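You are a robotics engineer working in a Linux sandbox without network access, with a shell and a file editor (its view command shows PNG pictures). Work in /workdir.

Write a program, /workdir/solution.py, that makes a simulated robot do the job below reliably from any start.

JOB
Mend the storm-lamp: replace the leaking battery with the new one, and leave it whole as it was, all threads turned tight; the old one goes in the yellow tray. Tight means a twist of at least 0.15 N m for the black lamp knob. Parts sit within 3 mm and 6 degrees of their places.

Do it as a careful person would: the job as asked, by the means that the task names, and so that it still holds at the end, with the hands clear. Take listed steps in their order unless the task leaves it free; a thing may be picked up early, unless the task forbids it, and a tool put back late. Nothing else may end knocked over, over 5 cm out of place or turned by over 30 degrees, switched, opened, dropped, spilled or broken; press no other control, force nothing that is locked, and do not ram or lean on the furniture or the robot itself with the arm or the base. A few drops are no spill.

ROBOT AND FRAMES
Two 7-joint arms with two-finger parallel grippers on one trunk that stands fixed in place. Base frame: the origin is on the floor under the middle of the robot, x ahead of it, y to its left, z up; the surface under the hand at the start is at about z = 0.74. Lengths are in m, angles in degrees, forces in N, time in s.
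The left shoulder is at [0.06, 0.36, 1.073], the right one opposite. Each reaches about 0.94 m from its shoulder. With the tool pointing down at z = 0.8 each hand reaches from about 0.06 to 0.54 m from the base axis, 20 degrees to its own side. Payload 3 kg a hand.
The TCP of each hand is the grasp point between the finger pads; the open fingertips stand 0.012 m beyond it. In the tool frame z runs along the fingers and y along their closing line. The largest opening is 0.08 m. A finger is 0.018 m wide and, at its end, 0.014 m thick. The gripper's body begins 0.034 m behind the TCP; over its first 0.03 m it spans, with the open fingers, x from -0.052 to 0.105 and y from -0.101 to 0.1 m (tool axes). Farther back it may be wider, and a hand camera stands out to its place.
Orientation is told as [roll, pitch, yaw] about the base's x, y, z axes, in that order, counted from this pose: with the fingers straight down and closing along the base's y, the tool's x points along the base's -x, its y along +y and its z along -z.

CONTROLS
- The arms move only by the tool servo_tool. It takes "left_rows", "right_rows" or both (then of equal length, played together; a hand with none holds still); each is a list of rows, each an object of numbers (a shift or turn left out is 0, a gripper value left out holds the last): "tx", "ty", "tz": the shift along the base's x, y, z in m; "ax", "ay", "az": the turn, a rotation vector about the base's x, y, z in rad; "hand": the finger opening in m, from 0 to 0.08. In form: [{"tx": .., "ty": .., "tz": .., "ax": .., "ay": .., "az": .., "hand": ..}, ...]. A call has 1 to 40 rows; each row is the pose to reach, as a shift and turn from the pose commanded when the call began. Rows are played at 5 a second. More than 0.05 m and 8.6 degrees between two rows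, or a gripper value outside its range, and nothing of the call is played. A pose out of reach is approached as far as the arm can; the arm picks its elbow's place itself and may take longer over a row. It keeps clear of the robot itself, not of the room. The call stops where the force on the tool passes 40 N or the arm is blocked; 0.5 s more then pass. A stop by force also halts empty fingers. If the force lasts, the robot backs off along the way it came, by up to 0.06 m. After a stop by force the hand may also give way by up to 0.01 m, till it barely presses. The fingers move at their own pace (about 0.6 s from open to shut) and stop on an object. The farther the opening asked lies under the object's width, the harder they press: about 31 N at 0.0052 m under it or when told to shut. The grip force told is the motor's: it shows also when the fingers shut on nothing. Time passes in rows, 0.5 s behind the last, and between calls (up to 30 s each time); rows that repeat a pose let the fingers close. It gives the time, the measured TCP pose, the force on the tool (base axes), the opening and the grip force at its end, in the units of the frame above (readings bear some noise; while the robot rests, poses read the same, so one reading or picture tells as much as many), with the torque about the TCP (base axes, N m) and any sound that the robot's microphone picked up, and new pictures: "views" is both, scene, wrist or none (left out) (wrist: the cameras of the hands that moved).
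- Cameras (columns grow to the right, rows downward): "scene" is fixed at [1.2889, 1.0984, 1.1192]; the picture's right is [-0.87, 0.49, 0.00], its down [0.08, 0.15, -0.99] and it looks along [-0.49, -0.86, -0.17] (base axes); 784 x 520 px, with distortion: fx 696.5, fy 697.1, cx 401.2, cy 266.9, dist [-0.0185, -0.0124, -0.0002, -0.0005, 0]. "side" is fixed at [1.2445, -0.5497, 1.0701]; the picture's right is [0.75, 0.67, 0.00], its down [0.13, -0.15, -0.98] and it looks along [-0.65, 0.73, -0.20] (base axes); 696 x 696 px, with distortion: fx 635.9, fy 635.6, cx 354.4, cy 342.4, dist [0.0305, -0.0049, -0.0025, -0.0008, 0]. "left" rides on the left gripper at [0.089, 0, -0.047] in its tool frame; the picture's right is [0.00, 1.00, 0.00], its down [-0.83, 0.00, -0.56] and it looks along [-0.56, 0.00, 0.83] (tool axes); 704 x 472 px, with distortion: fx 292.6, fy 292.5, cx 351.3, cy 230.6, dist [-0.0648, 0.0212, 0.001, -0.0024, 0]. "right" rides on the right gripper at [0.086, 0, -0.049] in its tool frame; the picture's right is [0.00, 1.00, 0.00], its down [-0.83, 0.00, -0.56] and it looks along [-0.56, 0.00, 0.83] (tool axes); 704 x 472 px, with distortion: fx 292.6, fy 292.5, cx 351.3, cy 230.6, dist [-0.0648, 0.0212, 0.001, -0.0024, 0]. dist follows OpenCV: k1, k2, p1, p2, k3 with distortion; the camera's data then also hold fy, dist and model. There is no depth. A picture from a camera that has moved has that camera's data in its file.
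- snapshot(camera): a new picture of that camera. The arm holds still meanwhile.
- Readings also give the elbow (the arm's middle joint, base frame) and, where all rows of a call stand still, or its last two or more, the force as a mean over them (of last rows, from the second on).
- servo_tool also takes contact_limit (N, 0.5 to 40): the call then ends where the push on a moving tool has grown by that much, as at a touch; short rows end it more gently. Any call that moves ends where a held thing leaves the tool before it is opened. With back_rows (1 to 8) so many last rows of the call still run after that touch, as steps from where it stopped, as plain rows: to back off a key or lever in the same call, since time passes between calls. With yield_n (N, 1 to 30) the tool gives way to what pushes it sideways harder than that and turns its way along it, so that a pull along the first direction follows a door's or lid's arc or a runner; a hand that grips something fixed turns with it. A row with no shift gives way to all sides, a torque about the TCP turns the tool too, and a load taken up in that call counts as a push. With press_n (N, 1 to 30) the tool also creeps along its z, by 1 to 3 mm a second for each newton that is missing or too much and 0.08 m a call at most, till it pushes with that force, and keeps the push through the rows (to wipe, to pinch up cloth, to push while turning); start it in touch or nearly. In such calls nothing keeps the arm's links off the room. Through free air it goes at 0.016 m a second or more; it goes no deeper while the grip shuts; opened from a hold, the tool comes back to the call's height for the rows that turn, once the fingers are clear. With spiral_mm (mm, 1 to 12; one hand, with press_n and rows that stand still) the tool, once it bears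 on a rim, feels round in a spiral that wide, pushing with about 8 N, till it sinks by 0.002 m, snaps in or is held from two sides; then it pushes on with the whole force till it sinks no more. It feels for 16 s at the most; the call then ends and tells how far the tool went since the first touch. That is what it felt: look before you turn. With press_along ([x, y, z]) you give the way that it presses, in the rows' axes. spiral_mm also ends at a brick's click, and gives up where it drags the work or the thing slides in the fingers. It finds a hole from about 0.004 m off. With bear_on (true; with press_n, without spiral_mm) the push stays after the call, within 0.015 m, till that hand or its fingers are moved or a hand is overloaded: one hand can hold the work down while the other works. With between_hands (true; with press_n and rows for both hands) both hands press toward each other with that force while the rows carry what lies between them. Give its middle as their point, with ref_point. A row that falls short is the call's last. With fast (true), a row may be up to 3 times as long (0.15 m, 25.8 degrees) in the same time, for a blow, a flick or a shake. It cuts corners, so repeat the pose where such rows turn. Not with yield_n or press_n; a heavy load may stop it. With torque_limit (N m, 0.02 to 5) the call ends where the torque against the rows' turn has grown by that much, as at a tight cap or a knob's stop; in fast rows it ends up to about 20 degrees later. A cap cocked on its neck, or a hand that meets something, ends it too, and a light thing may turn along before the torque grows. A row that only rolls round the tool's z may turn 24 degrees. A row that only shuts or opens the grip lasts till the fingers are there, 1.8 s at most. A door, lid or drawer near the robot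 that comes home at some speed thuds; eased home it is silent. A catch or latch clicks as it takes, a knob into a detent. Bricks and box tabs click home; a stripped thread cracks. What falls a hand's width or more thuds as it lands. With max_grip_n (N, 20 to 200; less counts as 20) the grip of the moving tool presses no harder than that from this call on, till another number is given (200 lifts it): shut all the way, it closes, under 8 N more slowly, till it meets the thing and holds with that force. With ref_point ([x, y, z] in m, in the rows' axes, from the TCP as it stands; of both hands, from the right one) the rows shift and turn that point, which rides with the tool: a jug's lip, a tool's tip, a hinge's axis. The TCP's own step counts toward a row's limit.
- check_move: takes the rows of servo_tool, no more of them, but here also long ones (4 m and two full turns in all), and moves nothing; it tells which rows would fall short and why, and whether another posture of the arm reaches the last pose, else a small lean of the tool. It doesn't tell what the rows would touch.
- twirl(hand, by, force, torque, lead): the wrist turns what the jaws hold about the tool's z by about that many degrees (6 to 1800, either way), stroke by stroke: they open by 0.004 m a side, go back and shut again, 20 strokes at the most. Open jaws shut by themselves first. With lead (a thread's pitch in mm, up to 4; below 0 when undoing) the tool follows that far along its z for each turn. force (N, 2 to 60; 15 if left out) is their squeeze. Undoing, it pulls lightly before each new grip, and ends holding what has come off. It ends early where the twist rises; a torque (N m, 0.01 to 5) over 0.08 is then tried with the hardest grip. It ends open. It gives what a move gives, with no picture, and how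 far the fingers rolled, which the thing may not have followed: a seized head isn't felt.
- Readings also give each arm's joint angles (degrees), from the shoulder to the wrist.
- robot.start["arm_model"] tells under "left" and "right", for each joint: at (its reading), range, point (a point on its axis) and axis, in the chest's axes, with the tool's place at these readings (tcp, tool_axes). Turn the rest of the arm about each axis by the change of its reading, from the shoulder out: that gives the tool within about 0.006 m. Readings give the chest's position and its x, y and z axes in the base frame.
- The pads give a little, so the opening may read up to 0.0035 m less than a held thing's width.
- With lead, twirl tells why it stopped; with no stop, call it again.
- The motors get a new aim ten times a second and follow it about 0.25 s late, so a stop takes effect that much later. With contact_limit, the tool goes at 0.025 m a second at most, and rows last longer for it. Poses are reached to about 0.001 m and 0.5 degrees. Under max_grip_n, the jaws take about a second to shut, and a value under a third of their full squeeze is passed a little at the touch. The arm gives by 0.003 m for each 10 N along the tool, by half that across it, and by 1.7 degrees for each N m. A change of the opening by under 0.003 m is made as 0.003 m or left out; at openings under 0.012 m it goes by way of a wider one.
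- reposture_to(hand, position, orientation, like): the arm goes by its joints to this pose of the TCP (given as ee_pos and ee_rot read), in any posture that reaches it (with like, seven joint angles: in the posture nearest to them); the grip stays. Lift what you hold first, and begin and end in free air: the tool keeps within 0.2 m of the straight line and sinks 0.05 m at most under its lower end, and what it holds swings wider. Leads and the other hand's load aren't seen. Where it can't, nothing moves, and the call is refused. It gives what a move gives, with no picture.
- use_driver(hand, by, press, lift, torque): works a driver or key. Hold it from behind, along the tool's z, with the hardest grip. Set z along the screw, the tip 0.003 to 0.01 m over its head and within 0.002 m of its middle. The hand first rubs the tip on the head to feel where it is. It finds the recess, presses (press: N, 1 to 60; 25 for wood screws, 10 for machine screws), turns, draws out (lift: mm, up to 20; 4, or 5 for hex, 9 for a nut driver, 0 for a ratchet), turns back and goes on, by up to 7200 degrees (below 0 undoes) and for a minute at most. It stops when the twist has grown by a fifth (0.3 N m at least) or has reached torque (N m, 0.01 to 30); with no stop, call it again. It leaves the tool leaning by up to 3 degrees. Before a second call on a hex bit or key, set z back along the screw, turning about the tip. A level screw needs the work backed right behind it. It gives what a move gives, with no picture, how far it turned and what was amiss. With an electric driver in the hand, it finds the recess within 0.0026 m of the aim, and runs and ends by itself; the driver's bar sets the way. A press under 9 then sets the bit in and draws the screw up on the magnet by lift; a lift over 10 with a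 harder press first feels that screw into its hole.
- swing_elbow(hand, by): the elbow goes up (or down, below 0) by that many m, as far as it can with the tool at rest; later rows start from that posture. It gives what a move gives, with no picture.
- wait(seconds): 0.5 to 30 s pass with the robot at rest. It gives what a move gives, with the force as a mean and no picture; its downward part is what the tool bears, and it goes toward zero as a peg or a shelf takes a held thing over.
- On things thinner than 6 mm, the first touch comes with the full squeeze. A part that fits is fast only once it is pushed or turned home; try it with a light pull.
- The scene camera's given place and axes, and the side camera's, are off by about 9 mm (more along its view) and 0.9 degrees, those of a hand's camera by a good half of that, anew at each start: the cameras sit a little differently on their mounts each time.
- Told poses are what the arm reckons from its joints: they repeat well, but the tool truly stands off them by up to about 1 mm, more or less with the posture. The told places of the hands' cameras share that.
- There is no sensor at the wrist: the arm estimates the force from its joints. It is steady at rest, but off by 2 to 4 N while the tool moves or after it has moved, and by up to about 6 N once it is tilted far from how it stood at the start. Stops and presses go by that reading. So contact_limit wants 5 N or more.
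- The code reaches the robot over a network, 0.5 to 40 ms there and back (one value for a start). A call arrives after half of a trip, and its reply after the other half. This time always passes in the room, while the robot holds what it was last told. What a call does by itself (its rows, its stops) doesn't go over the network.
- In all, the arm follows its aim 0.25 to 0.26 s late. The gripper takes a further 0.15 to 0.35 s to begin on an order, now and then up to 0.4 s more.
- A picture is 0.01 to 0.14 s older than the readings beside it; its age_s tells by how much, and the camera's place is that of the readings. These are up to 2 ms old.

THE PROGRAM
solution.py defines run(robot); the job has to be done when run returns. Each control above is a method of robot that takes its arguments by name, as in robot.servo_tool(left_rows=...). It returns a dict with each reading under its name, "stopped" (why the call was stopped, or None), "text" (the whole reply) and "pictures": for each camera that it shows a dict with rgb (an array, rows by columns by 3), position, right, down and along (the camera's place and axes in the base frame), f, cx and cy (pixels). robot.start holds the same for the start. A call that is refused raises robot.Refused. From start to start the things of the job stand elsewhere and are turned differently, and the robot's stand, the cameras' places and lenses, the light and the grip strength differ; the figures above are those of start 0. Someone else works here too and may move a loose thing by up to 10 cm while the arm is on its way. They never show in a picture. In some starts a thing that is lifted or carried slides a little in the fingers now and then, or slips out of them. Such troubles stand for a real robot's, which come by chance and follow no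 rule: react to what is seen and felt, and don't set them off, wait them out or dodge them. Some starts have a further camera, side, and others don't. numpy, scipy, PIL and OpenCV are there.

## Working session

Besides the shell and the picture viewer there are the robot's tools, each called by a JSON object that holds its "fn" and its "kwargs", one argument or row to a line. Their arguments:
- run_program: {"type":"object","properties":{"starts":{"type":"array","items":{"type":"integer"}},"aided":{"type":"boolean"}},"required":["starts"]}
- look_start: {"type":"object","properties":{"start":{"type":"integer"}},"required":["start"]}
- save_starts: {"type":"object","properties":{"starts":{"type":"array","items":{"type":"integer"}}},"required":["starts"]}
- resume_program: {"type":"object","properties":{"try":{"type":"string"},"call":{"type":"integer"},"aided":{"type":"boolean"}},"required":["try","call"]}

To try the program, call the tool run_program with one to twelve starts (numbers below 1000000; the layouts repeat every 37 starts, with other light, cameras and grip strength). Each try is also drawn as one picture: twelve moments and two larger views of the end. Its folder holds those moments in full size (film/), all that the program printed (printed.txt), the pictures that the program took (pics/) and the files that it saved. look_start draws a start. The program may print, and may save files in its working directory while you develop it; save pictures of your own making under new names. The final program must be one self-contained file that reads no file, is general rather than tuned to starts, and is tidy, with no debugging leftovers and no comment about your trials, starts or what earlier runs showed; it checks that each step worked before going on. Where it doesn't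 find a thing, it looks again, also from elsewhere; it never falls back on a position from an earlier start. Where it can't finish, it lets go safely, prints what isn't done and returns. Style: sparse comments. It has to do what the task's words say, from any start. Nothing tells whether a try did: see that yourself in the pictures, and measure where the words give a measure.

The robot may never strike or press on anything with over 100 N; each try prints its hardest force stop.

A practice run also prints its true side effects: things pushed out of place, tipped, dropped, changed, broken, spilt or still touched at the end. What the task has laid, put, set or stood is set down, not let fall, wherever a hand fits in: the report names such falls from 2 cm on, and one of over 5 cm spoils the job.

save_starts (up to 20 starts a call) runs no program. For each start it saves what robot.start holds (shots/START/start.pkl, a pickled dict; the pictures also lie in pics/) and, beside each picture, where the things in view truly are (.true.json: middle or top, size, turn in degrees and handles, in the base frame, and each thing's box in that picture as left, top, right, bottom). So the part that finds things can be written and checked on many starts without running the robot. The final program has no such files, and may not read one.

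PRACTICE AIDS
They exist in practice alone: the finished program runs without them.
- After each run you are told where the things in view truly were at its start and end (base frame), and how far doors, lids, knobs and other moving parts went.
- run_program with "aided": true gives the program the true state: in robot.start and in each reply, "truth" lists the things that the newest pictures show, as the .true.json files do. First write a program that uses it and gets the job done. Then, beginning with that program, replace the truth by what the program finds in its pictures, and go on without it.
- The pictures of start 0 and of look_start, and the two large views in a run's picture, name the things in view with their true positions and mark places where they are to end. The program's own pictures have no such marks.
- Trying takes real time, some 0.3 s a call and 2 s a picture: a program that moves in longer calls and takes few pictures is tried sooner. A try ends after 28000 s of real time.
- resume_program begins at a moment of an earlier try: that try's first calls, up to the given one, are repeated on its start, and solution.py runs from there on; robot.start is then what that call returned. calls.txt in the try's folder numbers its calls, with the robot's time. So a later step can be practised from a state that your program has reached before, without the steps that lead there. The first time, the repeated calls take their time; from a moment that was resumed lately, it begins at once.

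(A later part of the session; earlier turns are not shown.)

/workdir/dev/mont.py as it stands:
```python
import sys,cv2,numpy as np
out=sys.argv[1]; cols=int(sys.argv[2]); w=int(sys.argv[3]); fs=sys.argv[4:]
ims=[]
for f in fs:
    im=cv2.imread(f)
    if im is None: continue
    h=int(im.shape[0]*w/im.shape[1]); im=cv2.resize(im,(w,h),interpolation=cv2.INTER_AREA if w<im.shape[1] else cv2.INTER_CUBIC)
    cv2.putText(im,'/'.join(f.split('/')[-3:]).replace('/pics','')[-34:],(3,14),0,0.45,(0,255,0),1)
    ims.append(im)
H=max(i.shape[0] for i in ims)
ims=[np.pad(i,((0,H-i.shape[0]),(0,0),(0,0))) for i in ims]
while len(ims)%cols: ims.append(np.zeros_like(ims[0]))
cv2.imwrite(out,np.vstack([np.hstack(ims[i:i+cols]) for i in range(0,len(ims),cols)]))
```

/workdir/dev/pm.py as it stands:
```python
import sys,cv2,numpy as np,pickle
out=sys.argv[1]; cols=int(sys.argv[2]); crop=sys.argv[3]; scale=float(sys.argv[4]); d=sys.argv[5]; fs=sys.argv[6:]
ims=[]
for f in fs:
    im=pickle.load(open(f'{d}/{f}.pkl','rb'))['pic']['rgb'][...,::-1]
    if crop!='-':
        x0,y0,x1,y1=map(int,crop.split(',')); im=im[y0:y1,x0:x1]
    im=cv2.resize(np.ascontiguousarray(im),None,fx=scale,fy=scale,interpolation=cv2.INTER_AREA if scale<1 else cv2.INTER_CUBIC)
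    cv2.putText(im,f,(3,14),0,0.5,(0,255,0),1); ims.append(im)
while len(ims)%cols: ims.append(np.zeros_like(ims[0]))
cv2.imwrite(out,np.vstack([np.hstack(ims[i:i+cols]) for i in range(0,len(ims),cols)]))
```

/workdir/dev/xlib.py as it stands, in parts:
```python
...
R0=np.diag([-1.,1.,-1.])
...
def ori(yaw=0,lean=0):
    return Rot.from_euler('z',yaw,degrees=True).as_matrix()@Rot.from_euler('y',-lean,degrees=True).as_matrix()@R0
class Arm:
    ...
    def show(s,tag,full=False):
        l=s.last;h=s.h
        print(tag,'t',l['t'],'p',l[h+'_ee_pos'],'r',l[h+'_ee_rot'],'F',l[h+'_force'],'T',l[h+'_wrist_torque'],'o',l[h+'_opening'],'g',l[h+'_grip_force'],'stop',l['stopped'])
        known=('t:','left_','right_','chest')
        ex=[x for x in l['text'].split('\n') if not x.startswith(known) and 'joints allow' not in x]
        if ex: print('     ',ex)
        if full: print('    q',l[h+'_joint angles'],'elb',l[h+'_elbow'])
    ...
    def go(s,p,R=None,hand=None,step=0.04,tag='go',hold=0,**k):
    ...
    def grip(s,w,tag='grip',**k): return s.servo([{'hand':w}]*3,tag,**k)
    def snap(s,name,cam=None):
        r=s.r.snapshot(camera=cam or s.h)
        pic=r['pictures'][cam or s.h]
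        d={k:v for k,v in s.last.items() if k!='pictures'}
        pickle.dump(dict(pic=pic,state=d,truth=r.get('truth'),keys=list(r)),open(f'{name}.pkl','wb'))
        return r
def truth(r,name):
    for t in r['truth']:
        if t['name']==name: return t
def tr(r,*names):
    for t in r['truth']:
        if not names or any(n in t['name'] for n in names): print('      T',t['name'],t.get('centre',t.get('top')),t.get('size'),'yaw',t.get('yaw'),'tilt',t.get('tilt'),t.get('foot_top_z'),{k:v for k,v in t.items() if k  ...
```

View /workdir/dev/m.png

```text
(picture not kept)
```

```bash
cd /workdir
cat > dev/e4.py <<'E'
def run(robot):
    a=Arm(robot,'right')
    a.last=robot.wait(seconds=0.5)
    a.show=lambda *x,**k:None
    L=np.array([0.691,-0.138])
    a.go([L[0],L[1],0.95],ori(0),hand=0.08)
    for tx in [0,0.012,0.017,0.021,0.025,0.029,0.033,0.04,0.05,0.06,0.068,0.076,-0.017,-0.022,-0.027,-0.033,-0.04,-0.047,-0.055]:
        x=L[0]+tx
        a.go([x,L[1],0.90],ori(0)); a.go([x,L[1],0.90],ori(0))
        a.go([x,L[1],0.856],ori(0),contact_limit=5,step=0.003)
        p=a.p; st=a.last['stopped']; F=a.last['right_force']
        r=robot.snapshot(camera='right'); b=truth(r,'storm lamp base') or truth(r,'red lamp housing')
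        print('tool x',tx,'rod tip z_tool',round(p[2]-0.922,4),'x',round(p[0]-L[0],4),bool(st),F,b and b['centre'])
        if b: L=np.array(b['centre'][:2])
        a.go([x,L[1],0.90],ori(0))
E
cat dev/xlib.py dev/e4.py > solution.py; tail -5 runs/006_start7/calls.txt
```

```text
54 224.4 s servo_tool
55 224.5 s snapshot
56 227.0 s servo_tool
57 227.1 s snapshot
58 227.1 s snapshot
```

{"fn": "resume_program", "kwargs": {
  "try": "006_start7",
  "call": 54,
  "aided": true
}}

```text
start 7: the program ran to its end; ended at 329 s after 97 calls; force stops 0; side effects: none; picture: runs/007_start7/film.png
truly, at the start (base frame, m): storm lamp base middle [0.691, -0.134, 0.831], turned -57.0 degrees; new battery middle [0.818, -0.343, 0.757], turned 2.0 degrees; red lamp housing middle [0.691, -0.134, 0.816], turned -57.0 degrees; frosted lamp globe middle [0.691, -0.134, 0.845], turned -57.0 degrees; red lamp hood middle [0.691, -0.134, 0.893], turned -57.0 degrees; black lamp knob middle [0.691, -0.134, 0.923], turned -57.0 degrees; scrap top [0.759, 0.115, 0.744], turned -100.0 degrees; battery board middle [0.761, -0.499, 0.744], turned -51.0 degrees
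truly, at the end (base frame, m): storm lamp base middle [0.691, -0.138, 0.831], turned -49.0 degrees; new battery middle [0.818, -0.343, 0.757], turned 2.0 degrees; red lamp housing middle [0.69, -0.138, 0.816], turned -49.0 degrees; frosted lamp globe middle [0.69, -0.138, 0.845], turned -49.0 degrees; red lamp hood middle [0.559, -0.17, 0.757], turned -49.0 degrees; black lamp knob middle [0.56, -0.05, 0.752], turned 117.0 degrees; scrap top [0.759, 0.115, 0.744], turned -100.0 degrees; yellow tray middle [0.759, 0.115, 0.751], turned -100.0 degrees; storm lamp leaflet middle [0.99, -0.221, 0.873], turned -78.0 degrees; battery board middle [0.761, -0.499, 0.744], turned -51.0 degrees
tool x 0 rod tip z_tool -0.0337 x 0.0002 True [-0.1, 1.1, 0.6] [0.691, -0.138, 0.831]
tool x 0.012 rod tip z_tool -0.0337 x 0.0124 True [1.1, -0.3, 1.5] [0.691, -0.138, 0.831]
tool x 0.017 rod tip z_tool -0.034 x 0.0177 True [0.7, 0.5, 1.6] [0.691, -0.138, 0.831]
tool x 0.021 rod tip z_tool -0.0662 x 0.0219 False [3.0, 2.2, 2.4] [0.691, -0.138, 0.831]
tool x 0.025 rod tip z_tool -0.0657 x 0.0256 False [3.6, 3.2, 2.7] [0.691, -0.138, 0.831]
tool x 0.029 rod tip z_tool -0.0658 x 0.0285 False [1.6, 0.9, 0.7] [0.691, -0.138, 0.831]
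tool x 0.033 rod tip z_tool -0.0665 x 0.0333 False [0.1, -0.2, -0.5] [0.691, -0.138, 0.831]
tool x 0.04 rod tip z_tool -0.0302 x 0.0402 True [0.9, 1.4, 1.3] [0.691, -0.138, 0.831]
tool x 0.05 rod tip z_tool -0.0523 x 0.0505 True [1.8, -1.2, 2.7] [0.691, -0.138, 0.831]
tool x 0.06 rod tip z_tool -0.0663 x 0.0597 False [1.1, -0.8, -0.4] [0.691, -0.138, 0.831]
tool x 0.068 rod tip z_tool -0.0668 x 0.0689 False [1.3, -1.2, 2.0] [0.691, -0.138, 0.831]
tool x 0.076 rod tip z_tool -0.0608 x 0.076 True [2.2, -0.5, 2.0] [0.691, -0.138, 0.831]
tool x -0.017 rod tip z_tool -0.0346 x -0.0171 True [-1.3, -0.8, 1.6] [0.691, -0.138, 0.831]
tool x -0.022 rod tip z_tool -0.0657 x -0.0222 False [0.6, 0.6, 1.7] [0.691, -0.138, 0.831]
tool x -0.027 rod tip z_tool -0.0575 x -0.027 True [-0.3, -0.1, 1.3] [0.691, -0.138, 0.831]
tool x -0.033 rod tip z_tool -0.0446 x -0.0327 True [3.8, 0.3, 2.1] [0.691, -0.138, 0.831]
tool x -0.04 rod tip z_tool -0.0449 x -0.0395 True [0.6, 0.2, 0.6] [0.691, -0.138, 0.831]
tool x -0.047 rod tip z_tool -0.0446 x -0.0465 True [-0.1, 0.2, 1.0] [0.691, -0.138, 0.831]
tool x -0.055 rod tip z_tool -0.0661 x -0.0545 False [0.5, 0.3, 0.9] [0.691, -0.138, 0.831]
```

```bash
cd /workdir
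cat > dev/e5.py <<'E'
def run(robot):
    a=Arm(robot,'right')
    a.last=robot.wait(seconds=0.5)
    sh=a.show
    a.show=lambda tag='',full=False: sh(tag,full) if tag!='go' else None
    L=np.array([0.691,-0.138])
    a.go([L[0],L[1],1.0],ori(0),hand=0.08); a.go([L[0],L[1],1.0],ori(90))
    R=ori(180,-38)
    a.go([L[0],L[1],1.0],ori(175));a.go([L[0],L[1],1.0],R); a.show('top',True); a.snap('c0')
    def put(xy,z,w,name):
        a.go([xy[0],xy[1],a.p[2]],R); a.go([xy[0],xy[1],z+0.01],R); r=a.snap(name+'_low'); 
        a.go([xy[0],xy[1],z-0.004],R,contact_limit=7,step=0.002,tag='touch')
        a.grip(w); r=a.snap(name+'_put'); tr(r,name)
        a.go([xy[0],xy[1],z+0.06],R); r=a.snap(name+'_above'); tr(r,name)
        a.go([xy[0],xy[1],1.0],R)
    a.go([L[0],L[1],0.93],R); a.snap('c1')
    a.go([L[0],L[1],0.877],R,step=0.01); a.go([L[0],L[1],0.877],R,tag='at'); a.snap('c2')
    a.grip(0.0,max_grip_n=20); r=a.snap('c3'); tr(r,'globe','base')
    a.go([L[0],L[1],1.01],R,step=0.01,tag='lift'); r=a.snap('c4'); tr(r,'globe','base','housing')
    put([0.66,-0.30],0.809,0.08,'globe')
    a.go([L[0],L[1],1.0],R); a.snap('c5')
    a.go([L[0],L[1],0.92],R,hand=0.06); a.snap('c6')
    a.go([L[0],L[1],0.859],R,step=0.01); a.go([L[0],L[1],0.859],R,tag='at'); a.snap('c7')
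    a.grip(0.0,max_grip_n=30); r=a.snap('c8'); tr(r,'housing','base')
    a.go([L[0],L[1],0.91],R,step=0.005,tag='lift'); r=a.snap('c9'); tr(r,'housing','base','leak')
    a.go([L[0],L[1],1.03],R,step=0.01,tag='lift'); r=a.snap('c10'); tr(r,'housing','base','leak')
    a.snap('s10','side')
    a.go([L[0],L[1]+0.1,1.03],R); a.snap('c11')
    put([0.66,0.04],0.833,0.06,'housing')
    a.go([L[0],L[1],1.0],R); r=a.snap('c12'); tr(r,'leak','base')
    a.go([L[0]-0.05,L[1],0.90],R); r=a.snap('c13'); a.snap('s13','side')
E
cat dev/xlib.py dev/e5.py > solution.py
```

```text
(no output)
```

{"fn": "resume_program", "kwargs": {
  "try": "006_start7",
  "call": 54,
  "aided": true
}}

```text
start 7: the program crashed; ended at 270 s after 44 calls; force stops 0; side effects: sl housing is still touched; picture: runs/008_start7/film.png
truly, at the start (base frame, m): storm lamp base middle [0.691, -0.134, 0.831], turned -57.0 degrees; new battery middle [0.818, -0.343, 0.757], turned 2.0 degrees; red lamp housing middle [0.691, -0.134, 0.816], turned -57.0 degrees; frosted lamp globe middle [0.691, -0.134, 0.845], turned -57.0 degrees; red lamp hood middle [0.691, -0.134, 0.893], turned -57.0 degrees; black lamp knob middle [0.691, -0.134, 0.923], turned -57.0 degrees; scrap top [0.759, 0.115, 0.744], turned -100.0 degrees; battery board middle [0.761, -0.499, 0.744], turned -51.0 degrees
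truly, at the end (base frame, m): storm lamp base middle [0.691, -0.138, 0.831], turned -49.0 degrees; new battery middle [0.818, -0.343, 0.757], turned 2.0 degrees; red lamp housing middle [0.691, -0.036, 0.986], turned -49.0 degrees; frosted lamp globe middle [0.66, -0.3, 0.777], turned -50.0 degrees; red lamp hood middle [0.559, -0.17, 0.757], turned -49.0 degrees; black lamp knob middle [0.56, -0.05, 0.752], turned 117.0 degrees; leaking battery middle [0.707, -0.156, 0.783], turned -49.0 degrees; scrap top [0.759, 0.115, 0.744], turned -100.0 degrees; yellow tray middle [0.759, 0.115, 0.751], turned -100.0 degrees; storm lamp leaflet middle [0.99, -0.221, 0.873], turned -78.0 degrees; small orange t-shirt middle [0.962, 0.196, 0.773], its own corners (two of the hem, then the upper outer ends) [[0.897, 0.19, 0.741], [0.945, 0.194, 0.741], [0.995, 0.096, 0.741], [0.908, 0.269, 0.741]], the middle of its top edge [1.042, 0.183, 0.742], 19% lying open
.4, 37.9, 179.9] F [2.8, 1.2, -1.5] T [-0.21, -0.1, -0.27] o 0.0795 g 0.0 stop None
      T frosted lamp globe [0.66, -0.3, 0.777] [0.058, 0.058, 0.075] yaw -50.0 tilt 0 [0.74, 0.815] {}
      T frosted lamp globe [0.66, -0.3, 0.777] [0.058, 0.058, 0.075] yaw -50.0 tilt 0 [0.74, 0.815] {}
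at t 259.5 p [0.6907, -0.1382, 0.859] r [0.1, 38.0, -179.9] F [1.3, 0.8, 0.1] T [-0.12, -0.04, -0.22] o 0.0597 g 0.0 stop None
grip t 261.5 p [0.6907, -0.138, 0.8592] r [-0.3, 38.2, 179.8] F [2.1, 2.2, 0.0] T [-0.2, -0.11, -0.31] o 0.0237 g 27.0 stop None
      T storm lamp base [0.691, -0.138, 0.831] [0.118, 0.118, 0.182] yaw -49.0 tilt 0 [0.74, 0.922] {}
      T red lamp housing [0.691, -0.138, 0.816] [0.11, 0.11, 0.1] yaw -49.0 tilt 0 [0.766, 0.866] {}
lift t 264.3 p [0.6912, -0.1381, 0.9105] r [0.3, 38.0, -179.7] F [0.3, 1.2, -1.5] T [-0.23, -0.19, -0.29] o 0.0237 g 27.5 stop None
      T storm lamp base [0.691, -0.138, 0.831] [0.118, 0.118, 0.182] yaw -49.0 tilt 0 [0.74, 0.922] {}
      T red lamp housing [0.692, -0.138, 0.867] [0.11, 0.11, 0.1] yaw -50.0 tilt 1 [0.817, 0.918] {}
lift t 267.5 p [0.6911, -0.1379, 1.0297] r [-0.3, 38.2, 179.9] F [2.4, -0.9, -2.0] T [0.03, -0.15, -0.25] o 0.0237 g 26.6 stop None
      T storm lamp base [0.691, -0.138, 0.831] [0.118, 0.118, 0.182] yaw -49.0 tilt 0 [0.74, 0.922] {}
      T red lamp housing [0.692, -0.138, 0.986] [0.11, 0.11, 0.1] yaw -50.0 tilt 0 [0.936, 1.037] {}
Traceback (most recent call last):
  File "solution.py", line 75, in run
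    put([0.66,0.04],0.833,0.06,'housing')
    ~~~^^^^^^^^^^^^^^^^^^^^^^^^^^^^^^^^^^
  File "solution.py", line 58, in put
    a.go([xy[0],xy[1],z-0.004],R,contact_limit=7,step=0.002,tag='touch')
    ~~~~^^^^^^^^^^^^^^^^^^^^^^^^^^^^^^^^^^^^^^^^^^^^^^^^^^^^^^^^^^^^^^^^
  File "solution.py", line 33, in go
    return s.servo(rows,tag,**k)
           ~~~~~~~^^^^^^^^^^^^^^
  File "solution.py", line 23, in servo
    s.last=s.r.servo_tool(**{s.h+'_rows':rows},**k); s.show(tag); return s.last
           ~~~~~~~~~~~~~~^^^^^^^^^^^^^^^^^^^^^^^^^^
Refused: the rows must be a list of 1 to 40 entries
```

```bash
cd /workdir; head -14 runs/008_start7/printed.txt | cut -c1-170; tail -12 runs/008_start7/calls.txt; python3 dev/pm.py dev/m.png 4 150,0,550,472 1 runs/008_start7 c0 c2 c4 globe_above c6 c8 c10 c11
```

```text
top t 234.4 p [0.6902, -0.1375, 0.9993] r [-0.2, 37.8, 179.4] F [0.5, 0.3, 1.2] T [-0.1, -0.06, -0.2] o 0.08 g 0.0 stop None
    q [-47.4, 46.9, 77.7, 115.8, -94.6, 48.5, -100.6] elb [0.284, -0.484, 1.2761]
at t 238.0 p [0.6912, -0.1382, 0.8769] r [0.2, 38.2, -179.9] F [1.6, 0.5, 1.7] T [-0.13, -0.04, -0.14] o 0.08 g 0.0 stop None
grip t 240.7 p [0.6912, -0.1381, 0.8767] r [0.1, 38.1, -180.0] F [0.9, -0.3, 1.0] T [-0.15, -0.12, -0.19] o 0.0574 g 16.6 stop None
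      T storm lamp base [0.691, -0.138, 0.831] [0.118, 0.118, 0.182] yaw -49.0 tilt 0 [0.74, 0.922] {}
      T frosted lamp globe [0.691, -0.138, 0.846] [0.058, 0.058, 0.075] yaw -49.0 tilt 0 [0.808, 0.883] {}
lift t 244.1 p [0.6912, -0.1388, 1.0097] r [-0.2, 37.7, 179.8] F [1.2, 1.3, -1.2] T [-0.28, -0.15, -0.33] o 0.0576 g 16.3 stop None
      T storm lamp base [0.691, -0.138, 0.831] [0.118, 0.118, 0.182] yaw -49.0 tilt 0 [0.74, 0.922] {}
      T red lamp housing [0.691, -0.138, 0.816] [0.11, 0.11, 0.1] yaw -49.0 tilt 0 [0.766, 0.866] {}
      T frosted lamp globe [0.691, -0.138, 0.979] [0.058, 0.058, 0.075] yaw -49.0 tilt 1 [0.941, 1.017] {}
touch t 249.7 p [0.6601, -0.3, 0.809] r [0.4, 38.0, 179.9] F [2.9, 1.1, -1.1] T [-0.16, -0.11, -0.26] o 0.0576 g 16.8 stop stopped in row 7 (right hand): the force on the
      ["stopped in row 7 (right hand): the force on the tool changed by as much as was asked; the commanded pose now lies on the row's line, as far along as the tool got"
grip t 251.2 p [0.6601, -0.3001, 0.809] r [0.4, 37.9, 179.9] F [2.8, 1.2, -1.5] T [-0.21, -0.1, -0.27] o 0.0795 g 0.0 stop None
      T frosted lamp globe [0.66, -0.3, 0.777] [0.058, 0.058, 0.075] yaw -50.0 tilt 0 [0.74, 0.815] {}
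86 261.5 s servo_tool
87 261.6 s snapshot
88 264.3 s servo_tool
89 264.4 s snapshot
90 267.5 s servo_tool
91 267.5 s snapshot
92 267.6 s snapshot
93 268.7 s servo_tool
94 268.8 s snapshot
95 269.5 s servo_tool
96 270.3 s servo_tool
97 270.3 s snapshot
```

View /workdir/dev/m.png

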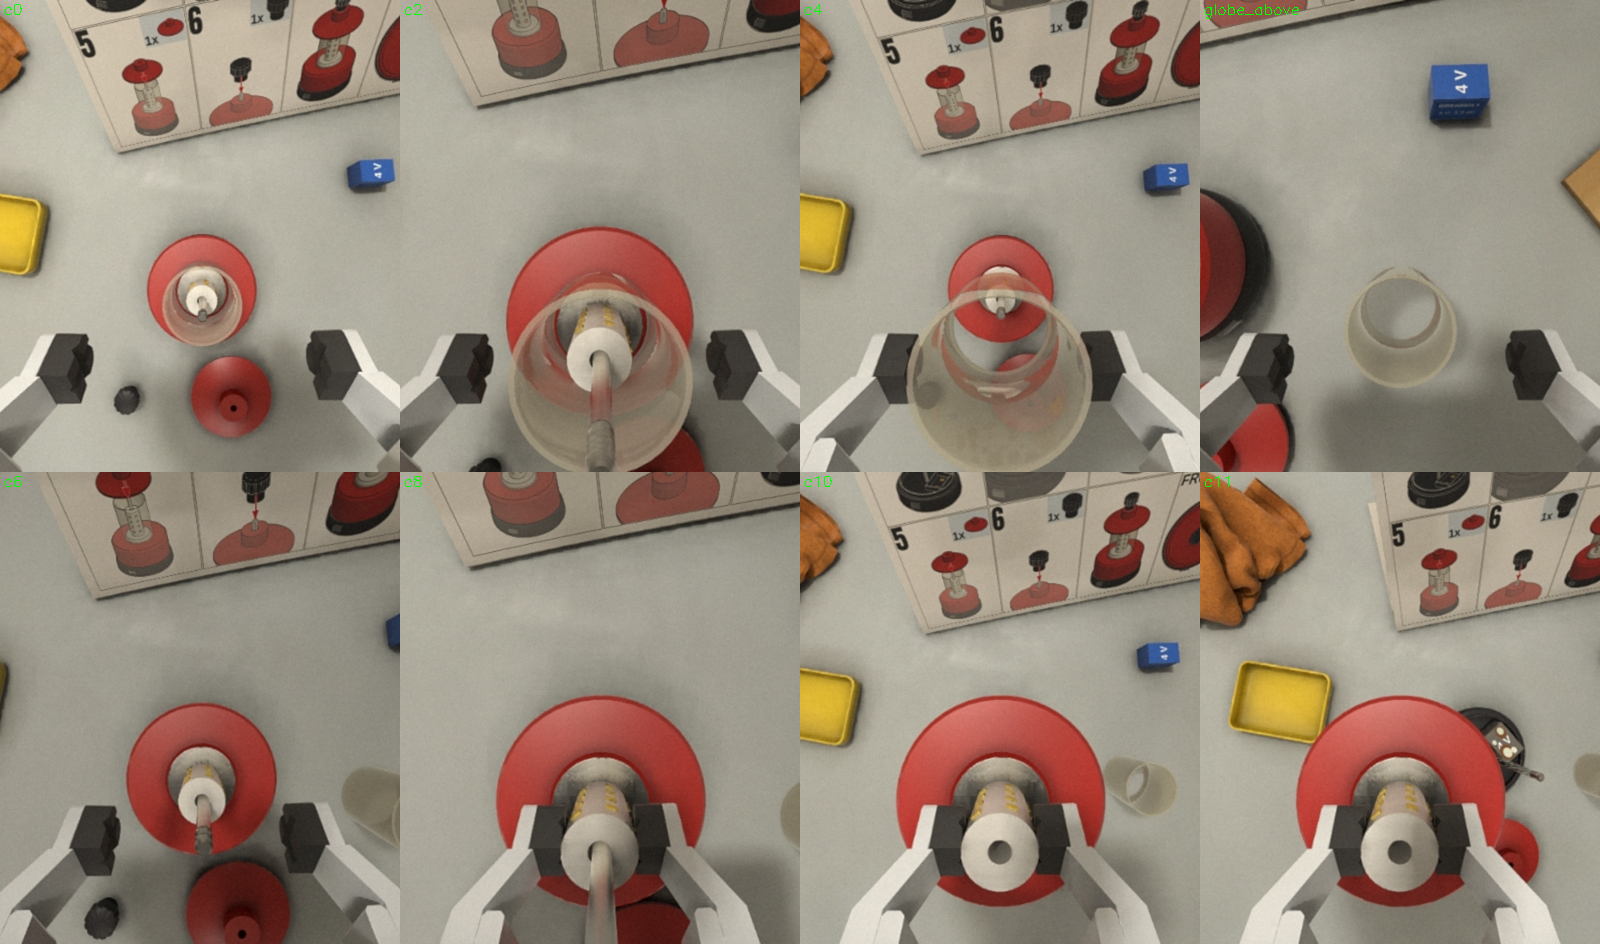

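```bash
cd /workdir; cat > dev/e6.py <<'E'
def run(robot):
    a=Arm(robot,'right'); b=Arm(robot,'left')
    a.last=b.last=robot.wait(seconds=0.5)
    sh=a.show
    a.show=lambda tag='',full=False: sh(tag,full) if tag!='go' or 'reach' in a.last['text'] or a.last['stopped'] else None
    b.go([0.45,0.40,1.15])
    L=np.array([0.691,-0.138])
    R=ori(180,-38)
    def put(xy,z,w,name):
        a.go([xy[0],xy[1],a.p[2]],R); a.go([xy[0],xy[1],z+0.01],R); r=a.snap(name+'_low'); 
        a.go([xy[0],xy[1],z-0.004],R,contact_limit=7,step=0.002,tag='touch')
        a.grip(w); r=a.snap(name+'_put'); tr(r,name)
        a.go([xy[0],xy[1],z+0.06],R); r=a.snap(name+'_above'); tr(r,name)
        a.go([xy[0],xy[1],1.0],R)
    put([0.66,0.0],0.833,0.06,'housing')
    a.go([L[0],L[1],1.0],R); r=a.snap('d0'); tr(r,'leak','base')
    a.go([L[0]-0.04,L[1],0.90],R); r=a.snap('d1'); a.snap('s1','side')
    a.go([L[0]-0.04,L[1],1.0],R)
    for i,y in enumerate([131,41,-49]):
        a.go([L[0],L[1],1.0],ori(y)); 
        d=np.array([np.cos(np.radians(y)),np.sin(np.radians(y))])
        p=L-0.05*d
        a.go([p[0],p[1],1.0],ori(y)); a.go([p[0],p[1],0.895],ori(y)); a.snap(f'd{2+i}')
        a.go([p[0],p[1],1.0],ori(y))
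E
cat dev/xlib.py dev/e6.py > solution.py
```

```text
(no output)
```

{"fn": "resume_program", "kwargs": {
  "try": "008_start7",
  "call": 93,
  "aided": true
}}

```text
start 7: the program ran to its end; ended at 304 s after 32 calls; force stops 0; side effects: none; picture: runs/009_start7/film.png
truly, at the start (base frame, m): storm lamp base middle [0.691, -0.134, 0.831], turned -57.0 degrees; new battery middle [0.818, -0.343, 0.757], turned 2.0 degrees; red lamp housing middle [0.691, -0.134, 0.816], turned -57.0 degrees; frosted lamp globe middle [0.691, -0.134, 0.845], turned -57.0 degrees; red lamp hood middle [0.691, -0.134, 0.893], turned -57.0 degrees; black lamp knob middle [0.691, -0.134, 0.923], turned -57.0 degrees; scrap top [0.759, 0.115, 0.744], turned -100.0 degrees; battery board middle [0.761, -0.499, 0.744], turned -51.0 degrees
truly, at the end (base frame, m): storm lamp base middle [0.691, -0.138, 0.831], turned -49.0 degrees; new battery middle [0.818, -0.343, 0.757], turned 2.0 degrees; red lamp housing middle [0.661, 0.0, 0.79], turned -50.0 degrees; frosted lamp globe middle [0.66, -0.3, 0.777], turned -50.0 degrees; red lamp hood middle [0.559, -0.17, 0.757], turned -49.0 degrees; black lamp knob middle [0.56, -0.05, 0.752], turned 117.0 degrees; leaking battery middle [0.707, -0.156, 0.783], turned -49.0 degrees; scrap top [0.759, 0.115, 0.744], turned -100.0 degrees; yellow tray middle [0.759, 0.115, 0.751], turned -100.0 degrees; storm lamp leaflet middle [0.99, -0.221, 0.873], turned -78.0 degrees
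go t 272.7 p [0.4502, 0.399, 1.1496] r [0.0, 0.0, 0.0] F [1.4, 0.7, -0.1] T [-0.15, 0.1, 0.15] o 0.08 g 0.0 stop None
touch t 277.7 p [0.6603, -0.0001, 0.8334] r [-0.2, 38.2, -179.9] F [2.7, 0.6, 1.7] T [-0.18, 0.06, -0.26] o 0.0237 g 26.9 stop stopped in row 8 (right hand): the force on the tool changed by as much as was asked; the commanded pose now lies on the row's line, as far along as the tool got
      ["stopped in row 8 (right hand): the force on the tool changed by as much as was asked; the commanded pose now lies on the row's line, as far along as the tool got"]
grip t 279.2 p [0.6604, -0.0001, 0.8335] r [-0.5, 37.8, 179.4] F [2.1, 1.6, -1.4] T [-0.29, -0.21, -0.24] o 0.0597 g 0.0 stop None
      T red lamp housing [0.661, 0.0, 0.79] [0.11, 0.11, 0.1] yaw -50.0 tilt 0 [0.74, 0.84] {}
      T red lamp housing [0.661, 0.0, 0.79] [0.11, 0.11, 0.1] yaw -50.0 tilt 0 [0.74, 0.84] {}
      T storm lamp base [0.691, -0.138, 0.831] [0.118, 0.118, 0.182] yaw -49.0 tilt 0 [0.74, 0.922] {}
      T leaking battery [0.707, -0.156, 0.783] [0.026, 0.04, 0.034] yaw -49.0 tilt 0 [0.766, 0.8] {}
```

```bash
cd /workdir; python3 dev/pm.py dev/m.png 2 250,60,450,300 3.2 runs/009_start7 d2 d3 d4 d0;  python3 dev/pm.py dev/m2.png 1 250,120,450,360 3.2 runs/009_start7 d1
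```

```text
(no output)
```

View /workdir/dev/m.png

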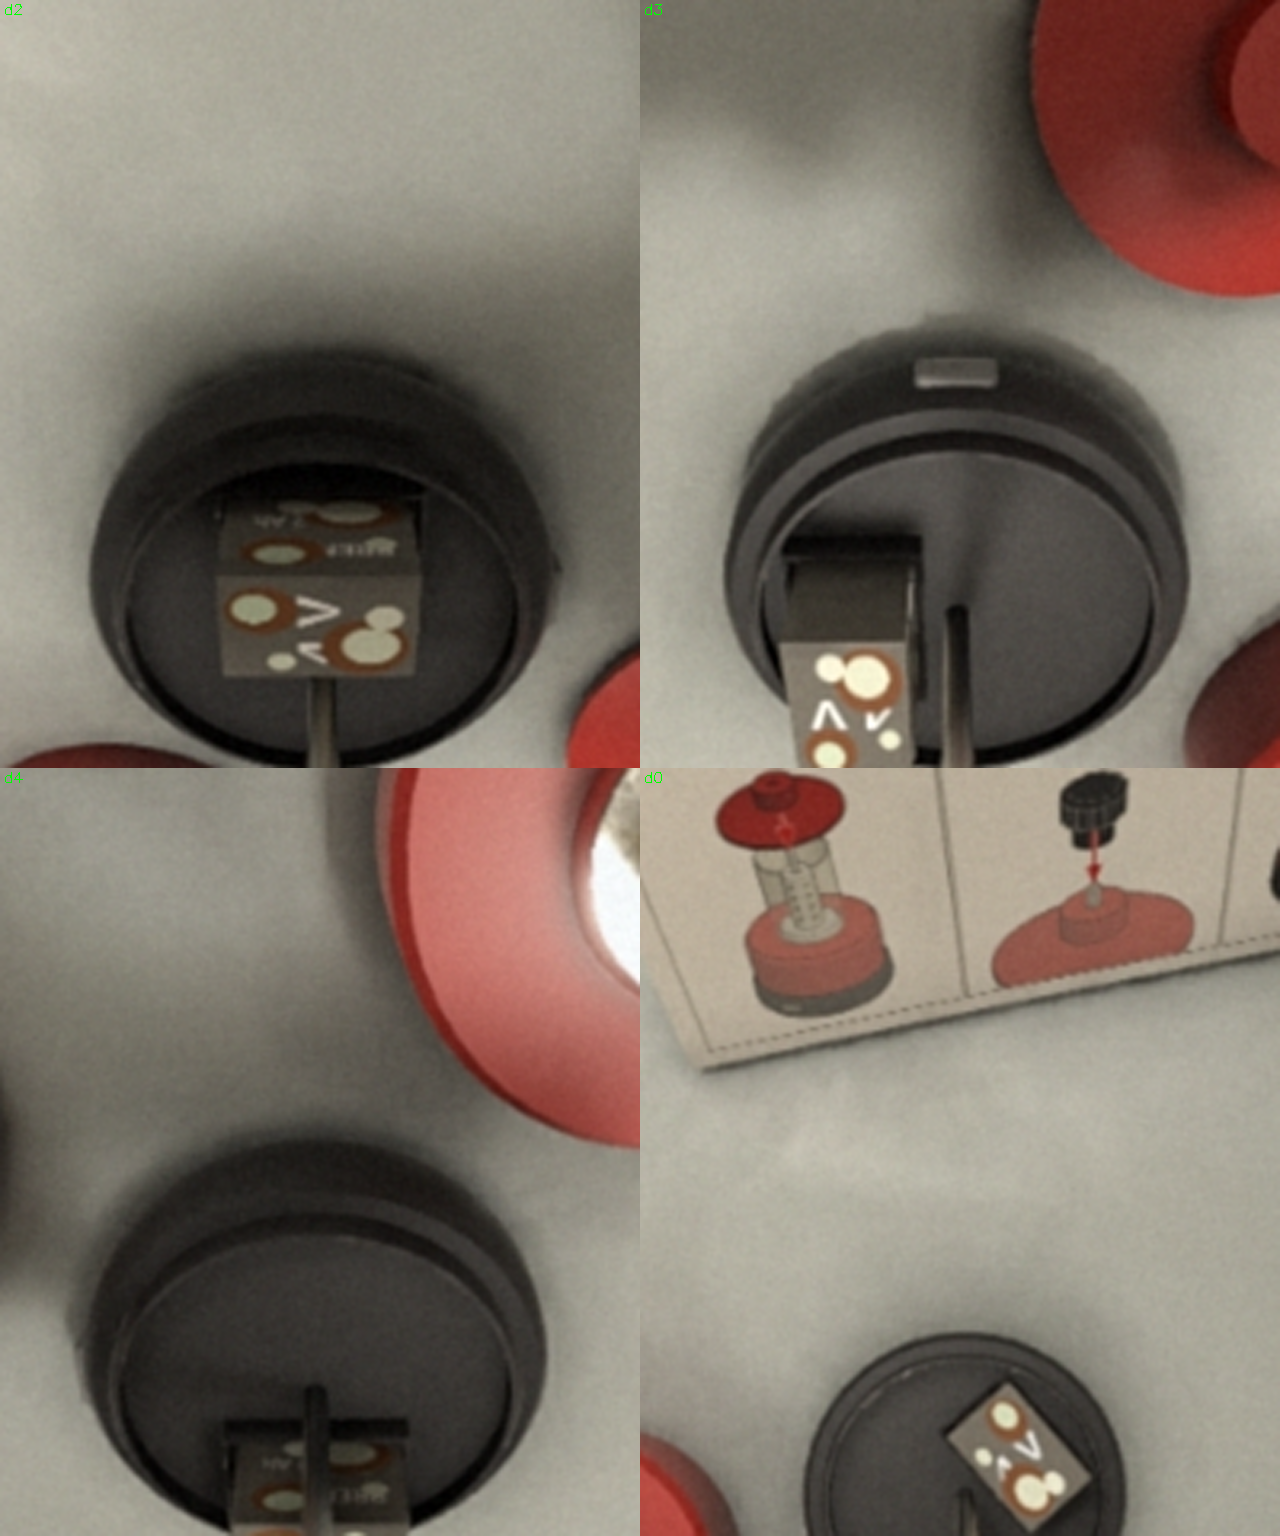

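View /workdir/dev/m2.png

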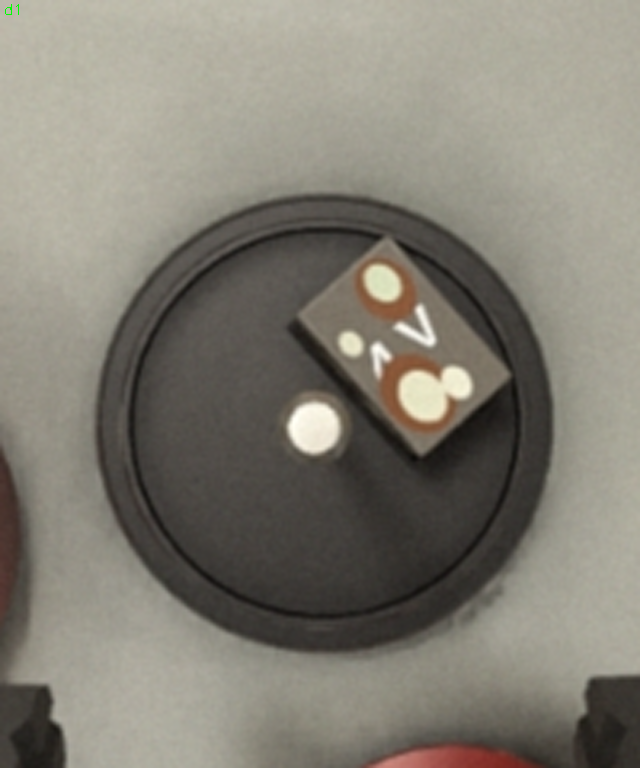

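```bash
cd /workdir
cat > dev/e7.py <<'E'
def run(robot):
    a=Arm(robot,'right')
    a.last=robot.wait(seconds=0.5)
    sh=a.show
    a.show=lambda tag='',full=False: sh(tag,full) if tag!='go' or 'reach' in a.last['text'] else None
    L=np.array([0.691,-0.138])
    a.go([L[0],L[1],1.0],ori(0),hand=0.08)
    for tx,ty,zl in [(0.072,0,.85),(0.08,0,.85),(0.09,0,.85),(0.1,0,.85),(0.108,0,.85),(0.045,0,.84),(0.06,0,.84),(0.035,0.012,.82),(0.045,0.012,.82),(0.09,0.018,.84),(-0.04,0.016,.83),(-0.04,0.024,.83),(-0.057,0,.82)]:
        x=L[0]+tx; y=L[1]-ty
        a.go([x,y,0.90],ori(0)); a.go([x,y,0.90],ori(0))
        a.go([x,y,zl],ori(0),contact_limit=8,step=0.004)
        p=a.p; st=a.last['stopped']; F=a.last['right_force']
        print('tool x,y',tx,ty,'rod tip z_tool',round(p[2]-0.922,4),bool(st),F)
        a.go([x,y,0.90],ori(0))
    a.go([L[0],L[1],1.0],ori(0)); r=a.snap('e0'); tr(r,'base')
    for lean in (30,40,50):
        a.go([0.80,-0.15,1.0],ori(90,lean))
        a.go([0.80,-0.15,0.81],ori(90,lean))
        a.go([0.80,-0.15,0.75],ori(90,lean),contact_limit=8,step=0.003)
        print('lean',lean,a.p,a.last['stopped'] is not None)
        a.go([0.80,-0.15,0.81],ori(90,lean))
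E
cat dev/xlib.py dev/e7.py > solution.py; tail -2 runs/009_start7/calls.txt
```

```text
124 302.4 s snapshot
125 303.6 s servo_tool
```

```bash
cd /workdir; sed -i 's/0\.80,-0\.15/0.81,-0.15/g' dev/e7.py; cat dev/xlib.py dev/e7.py > solution.py
```

```text
(no output)
```

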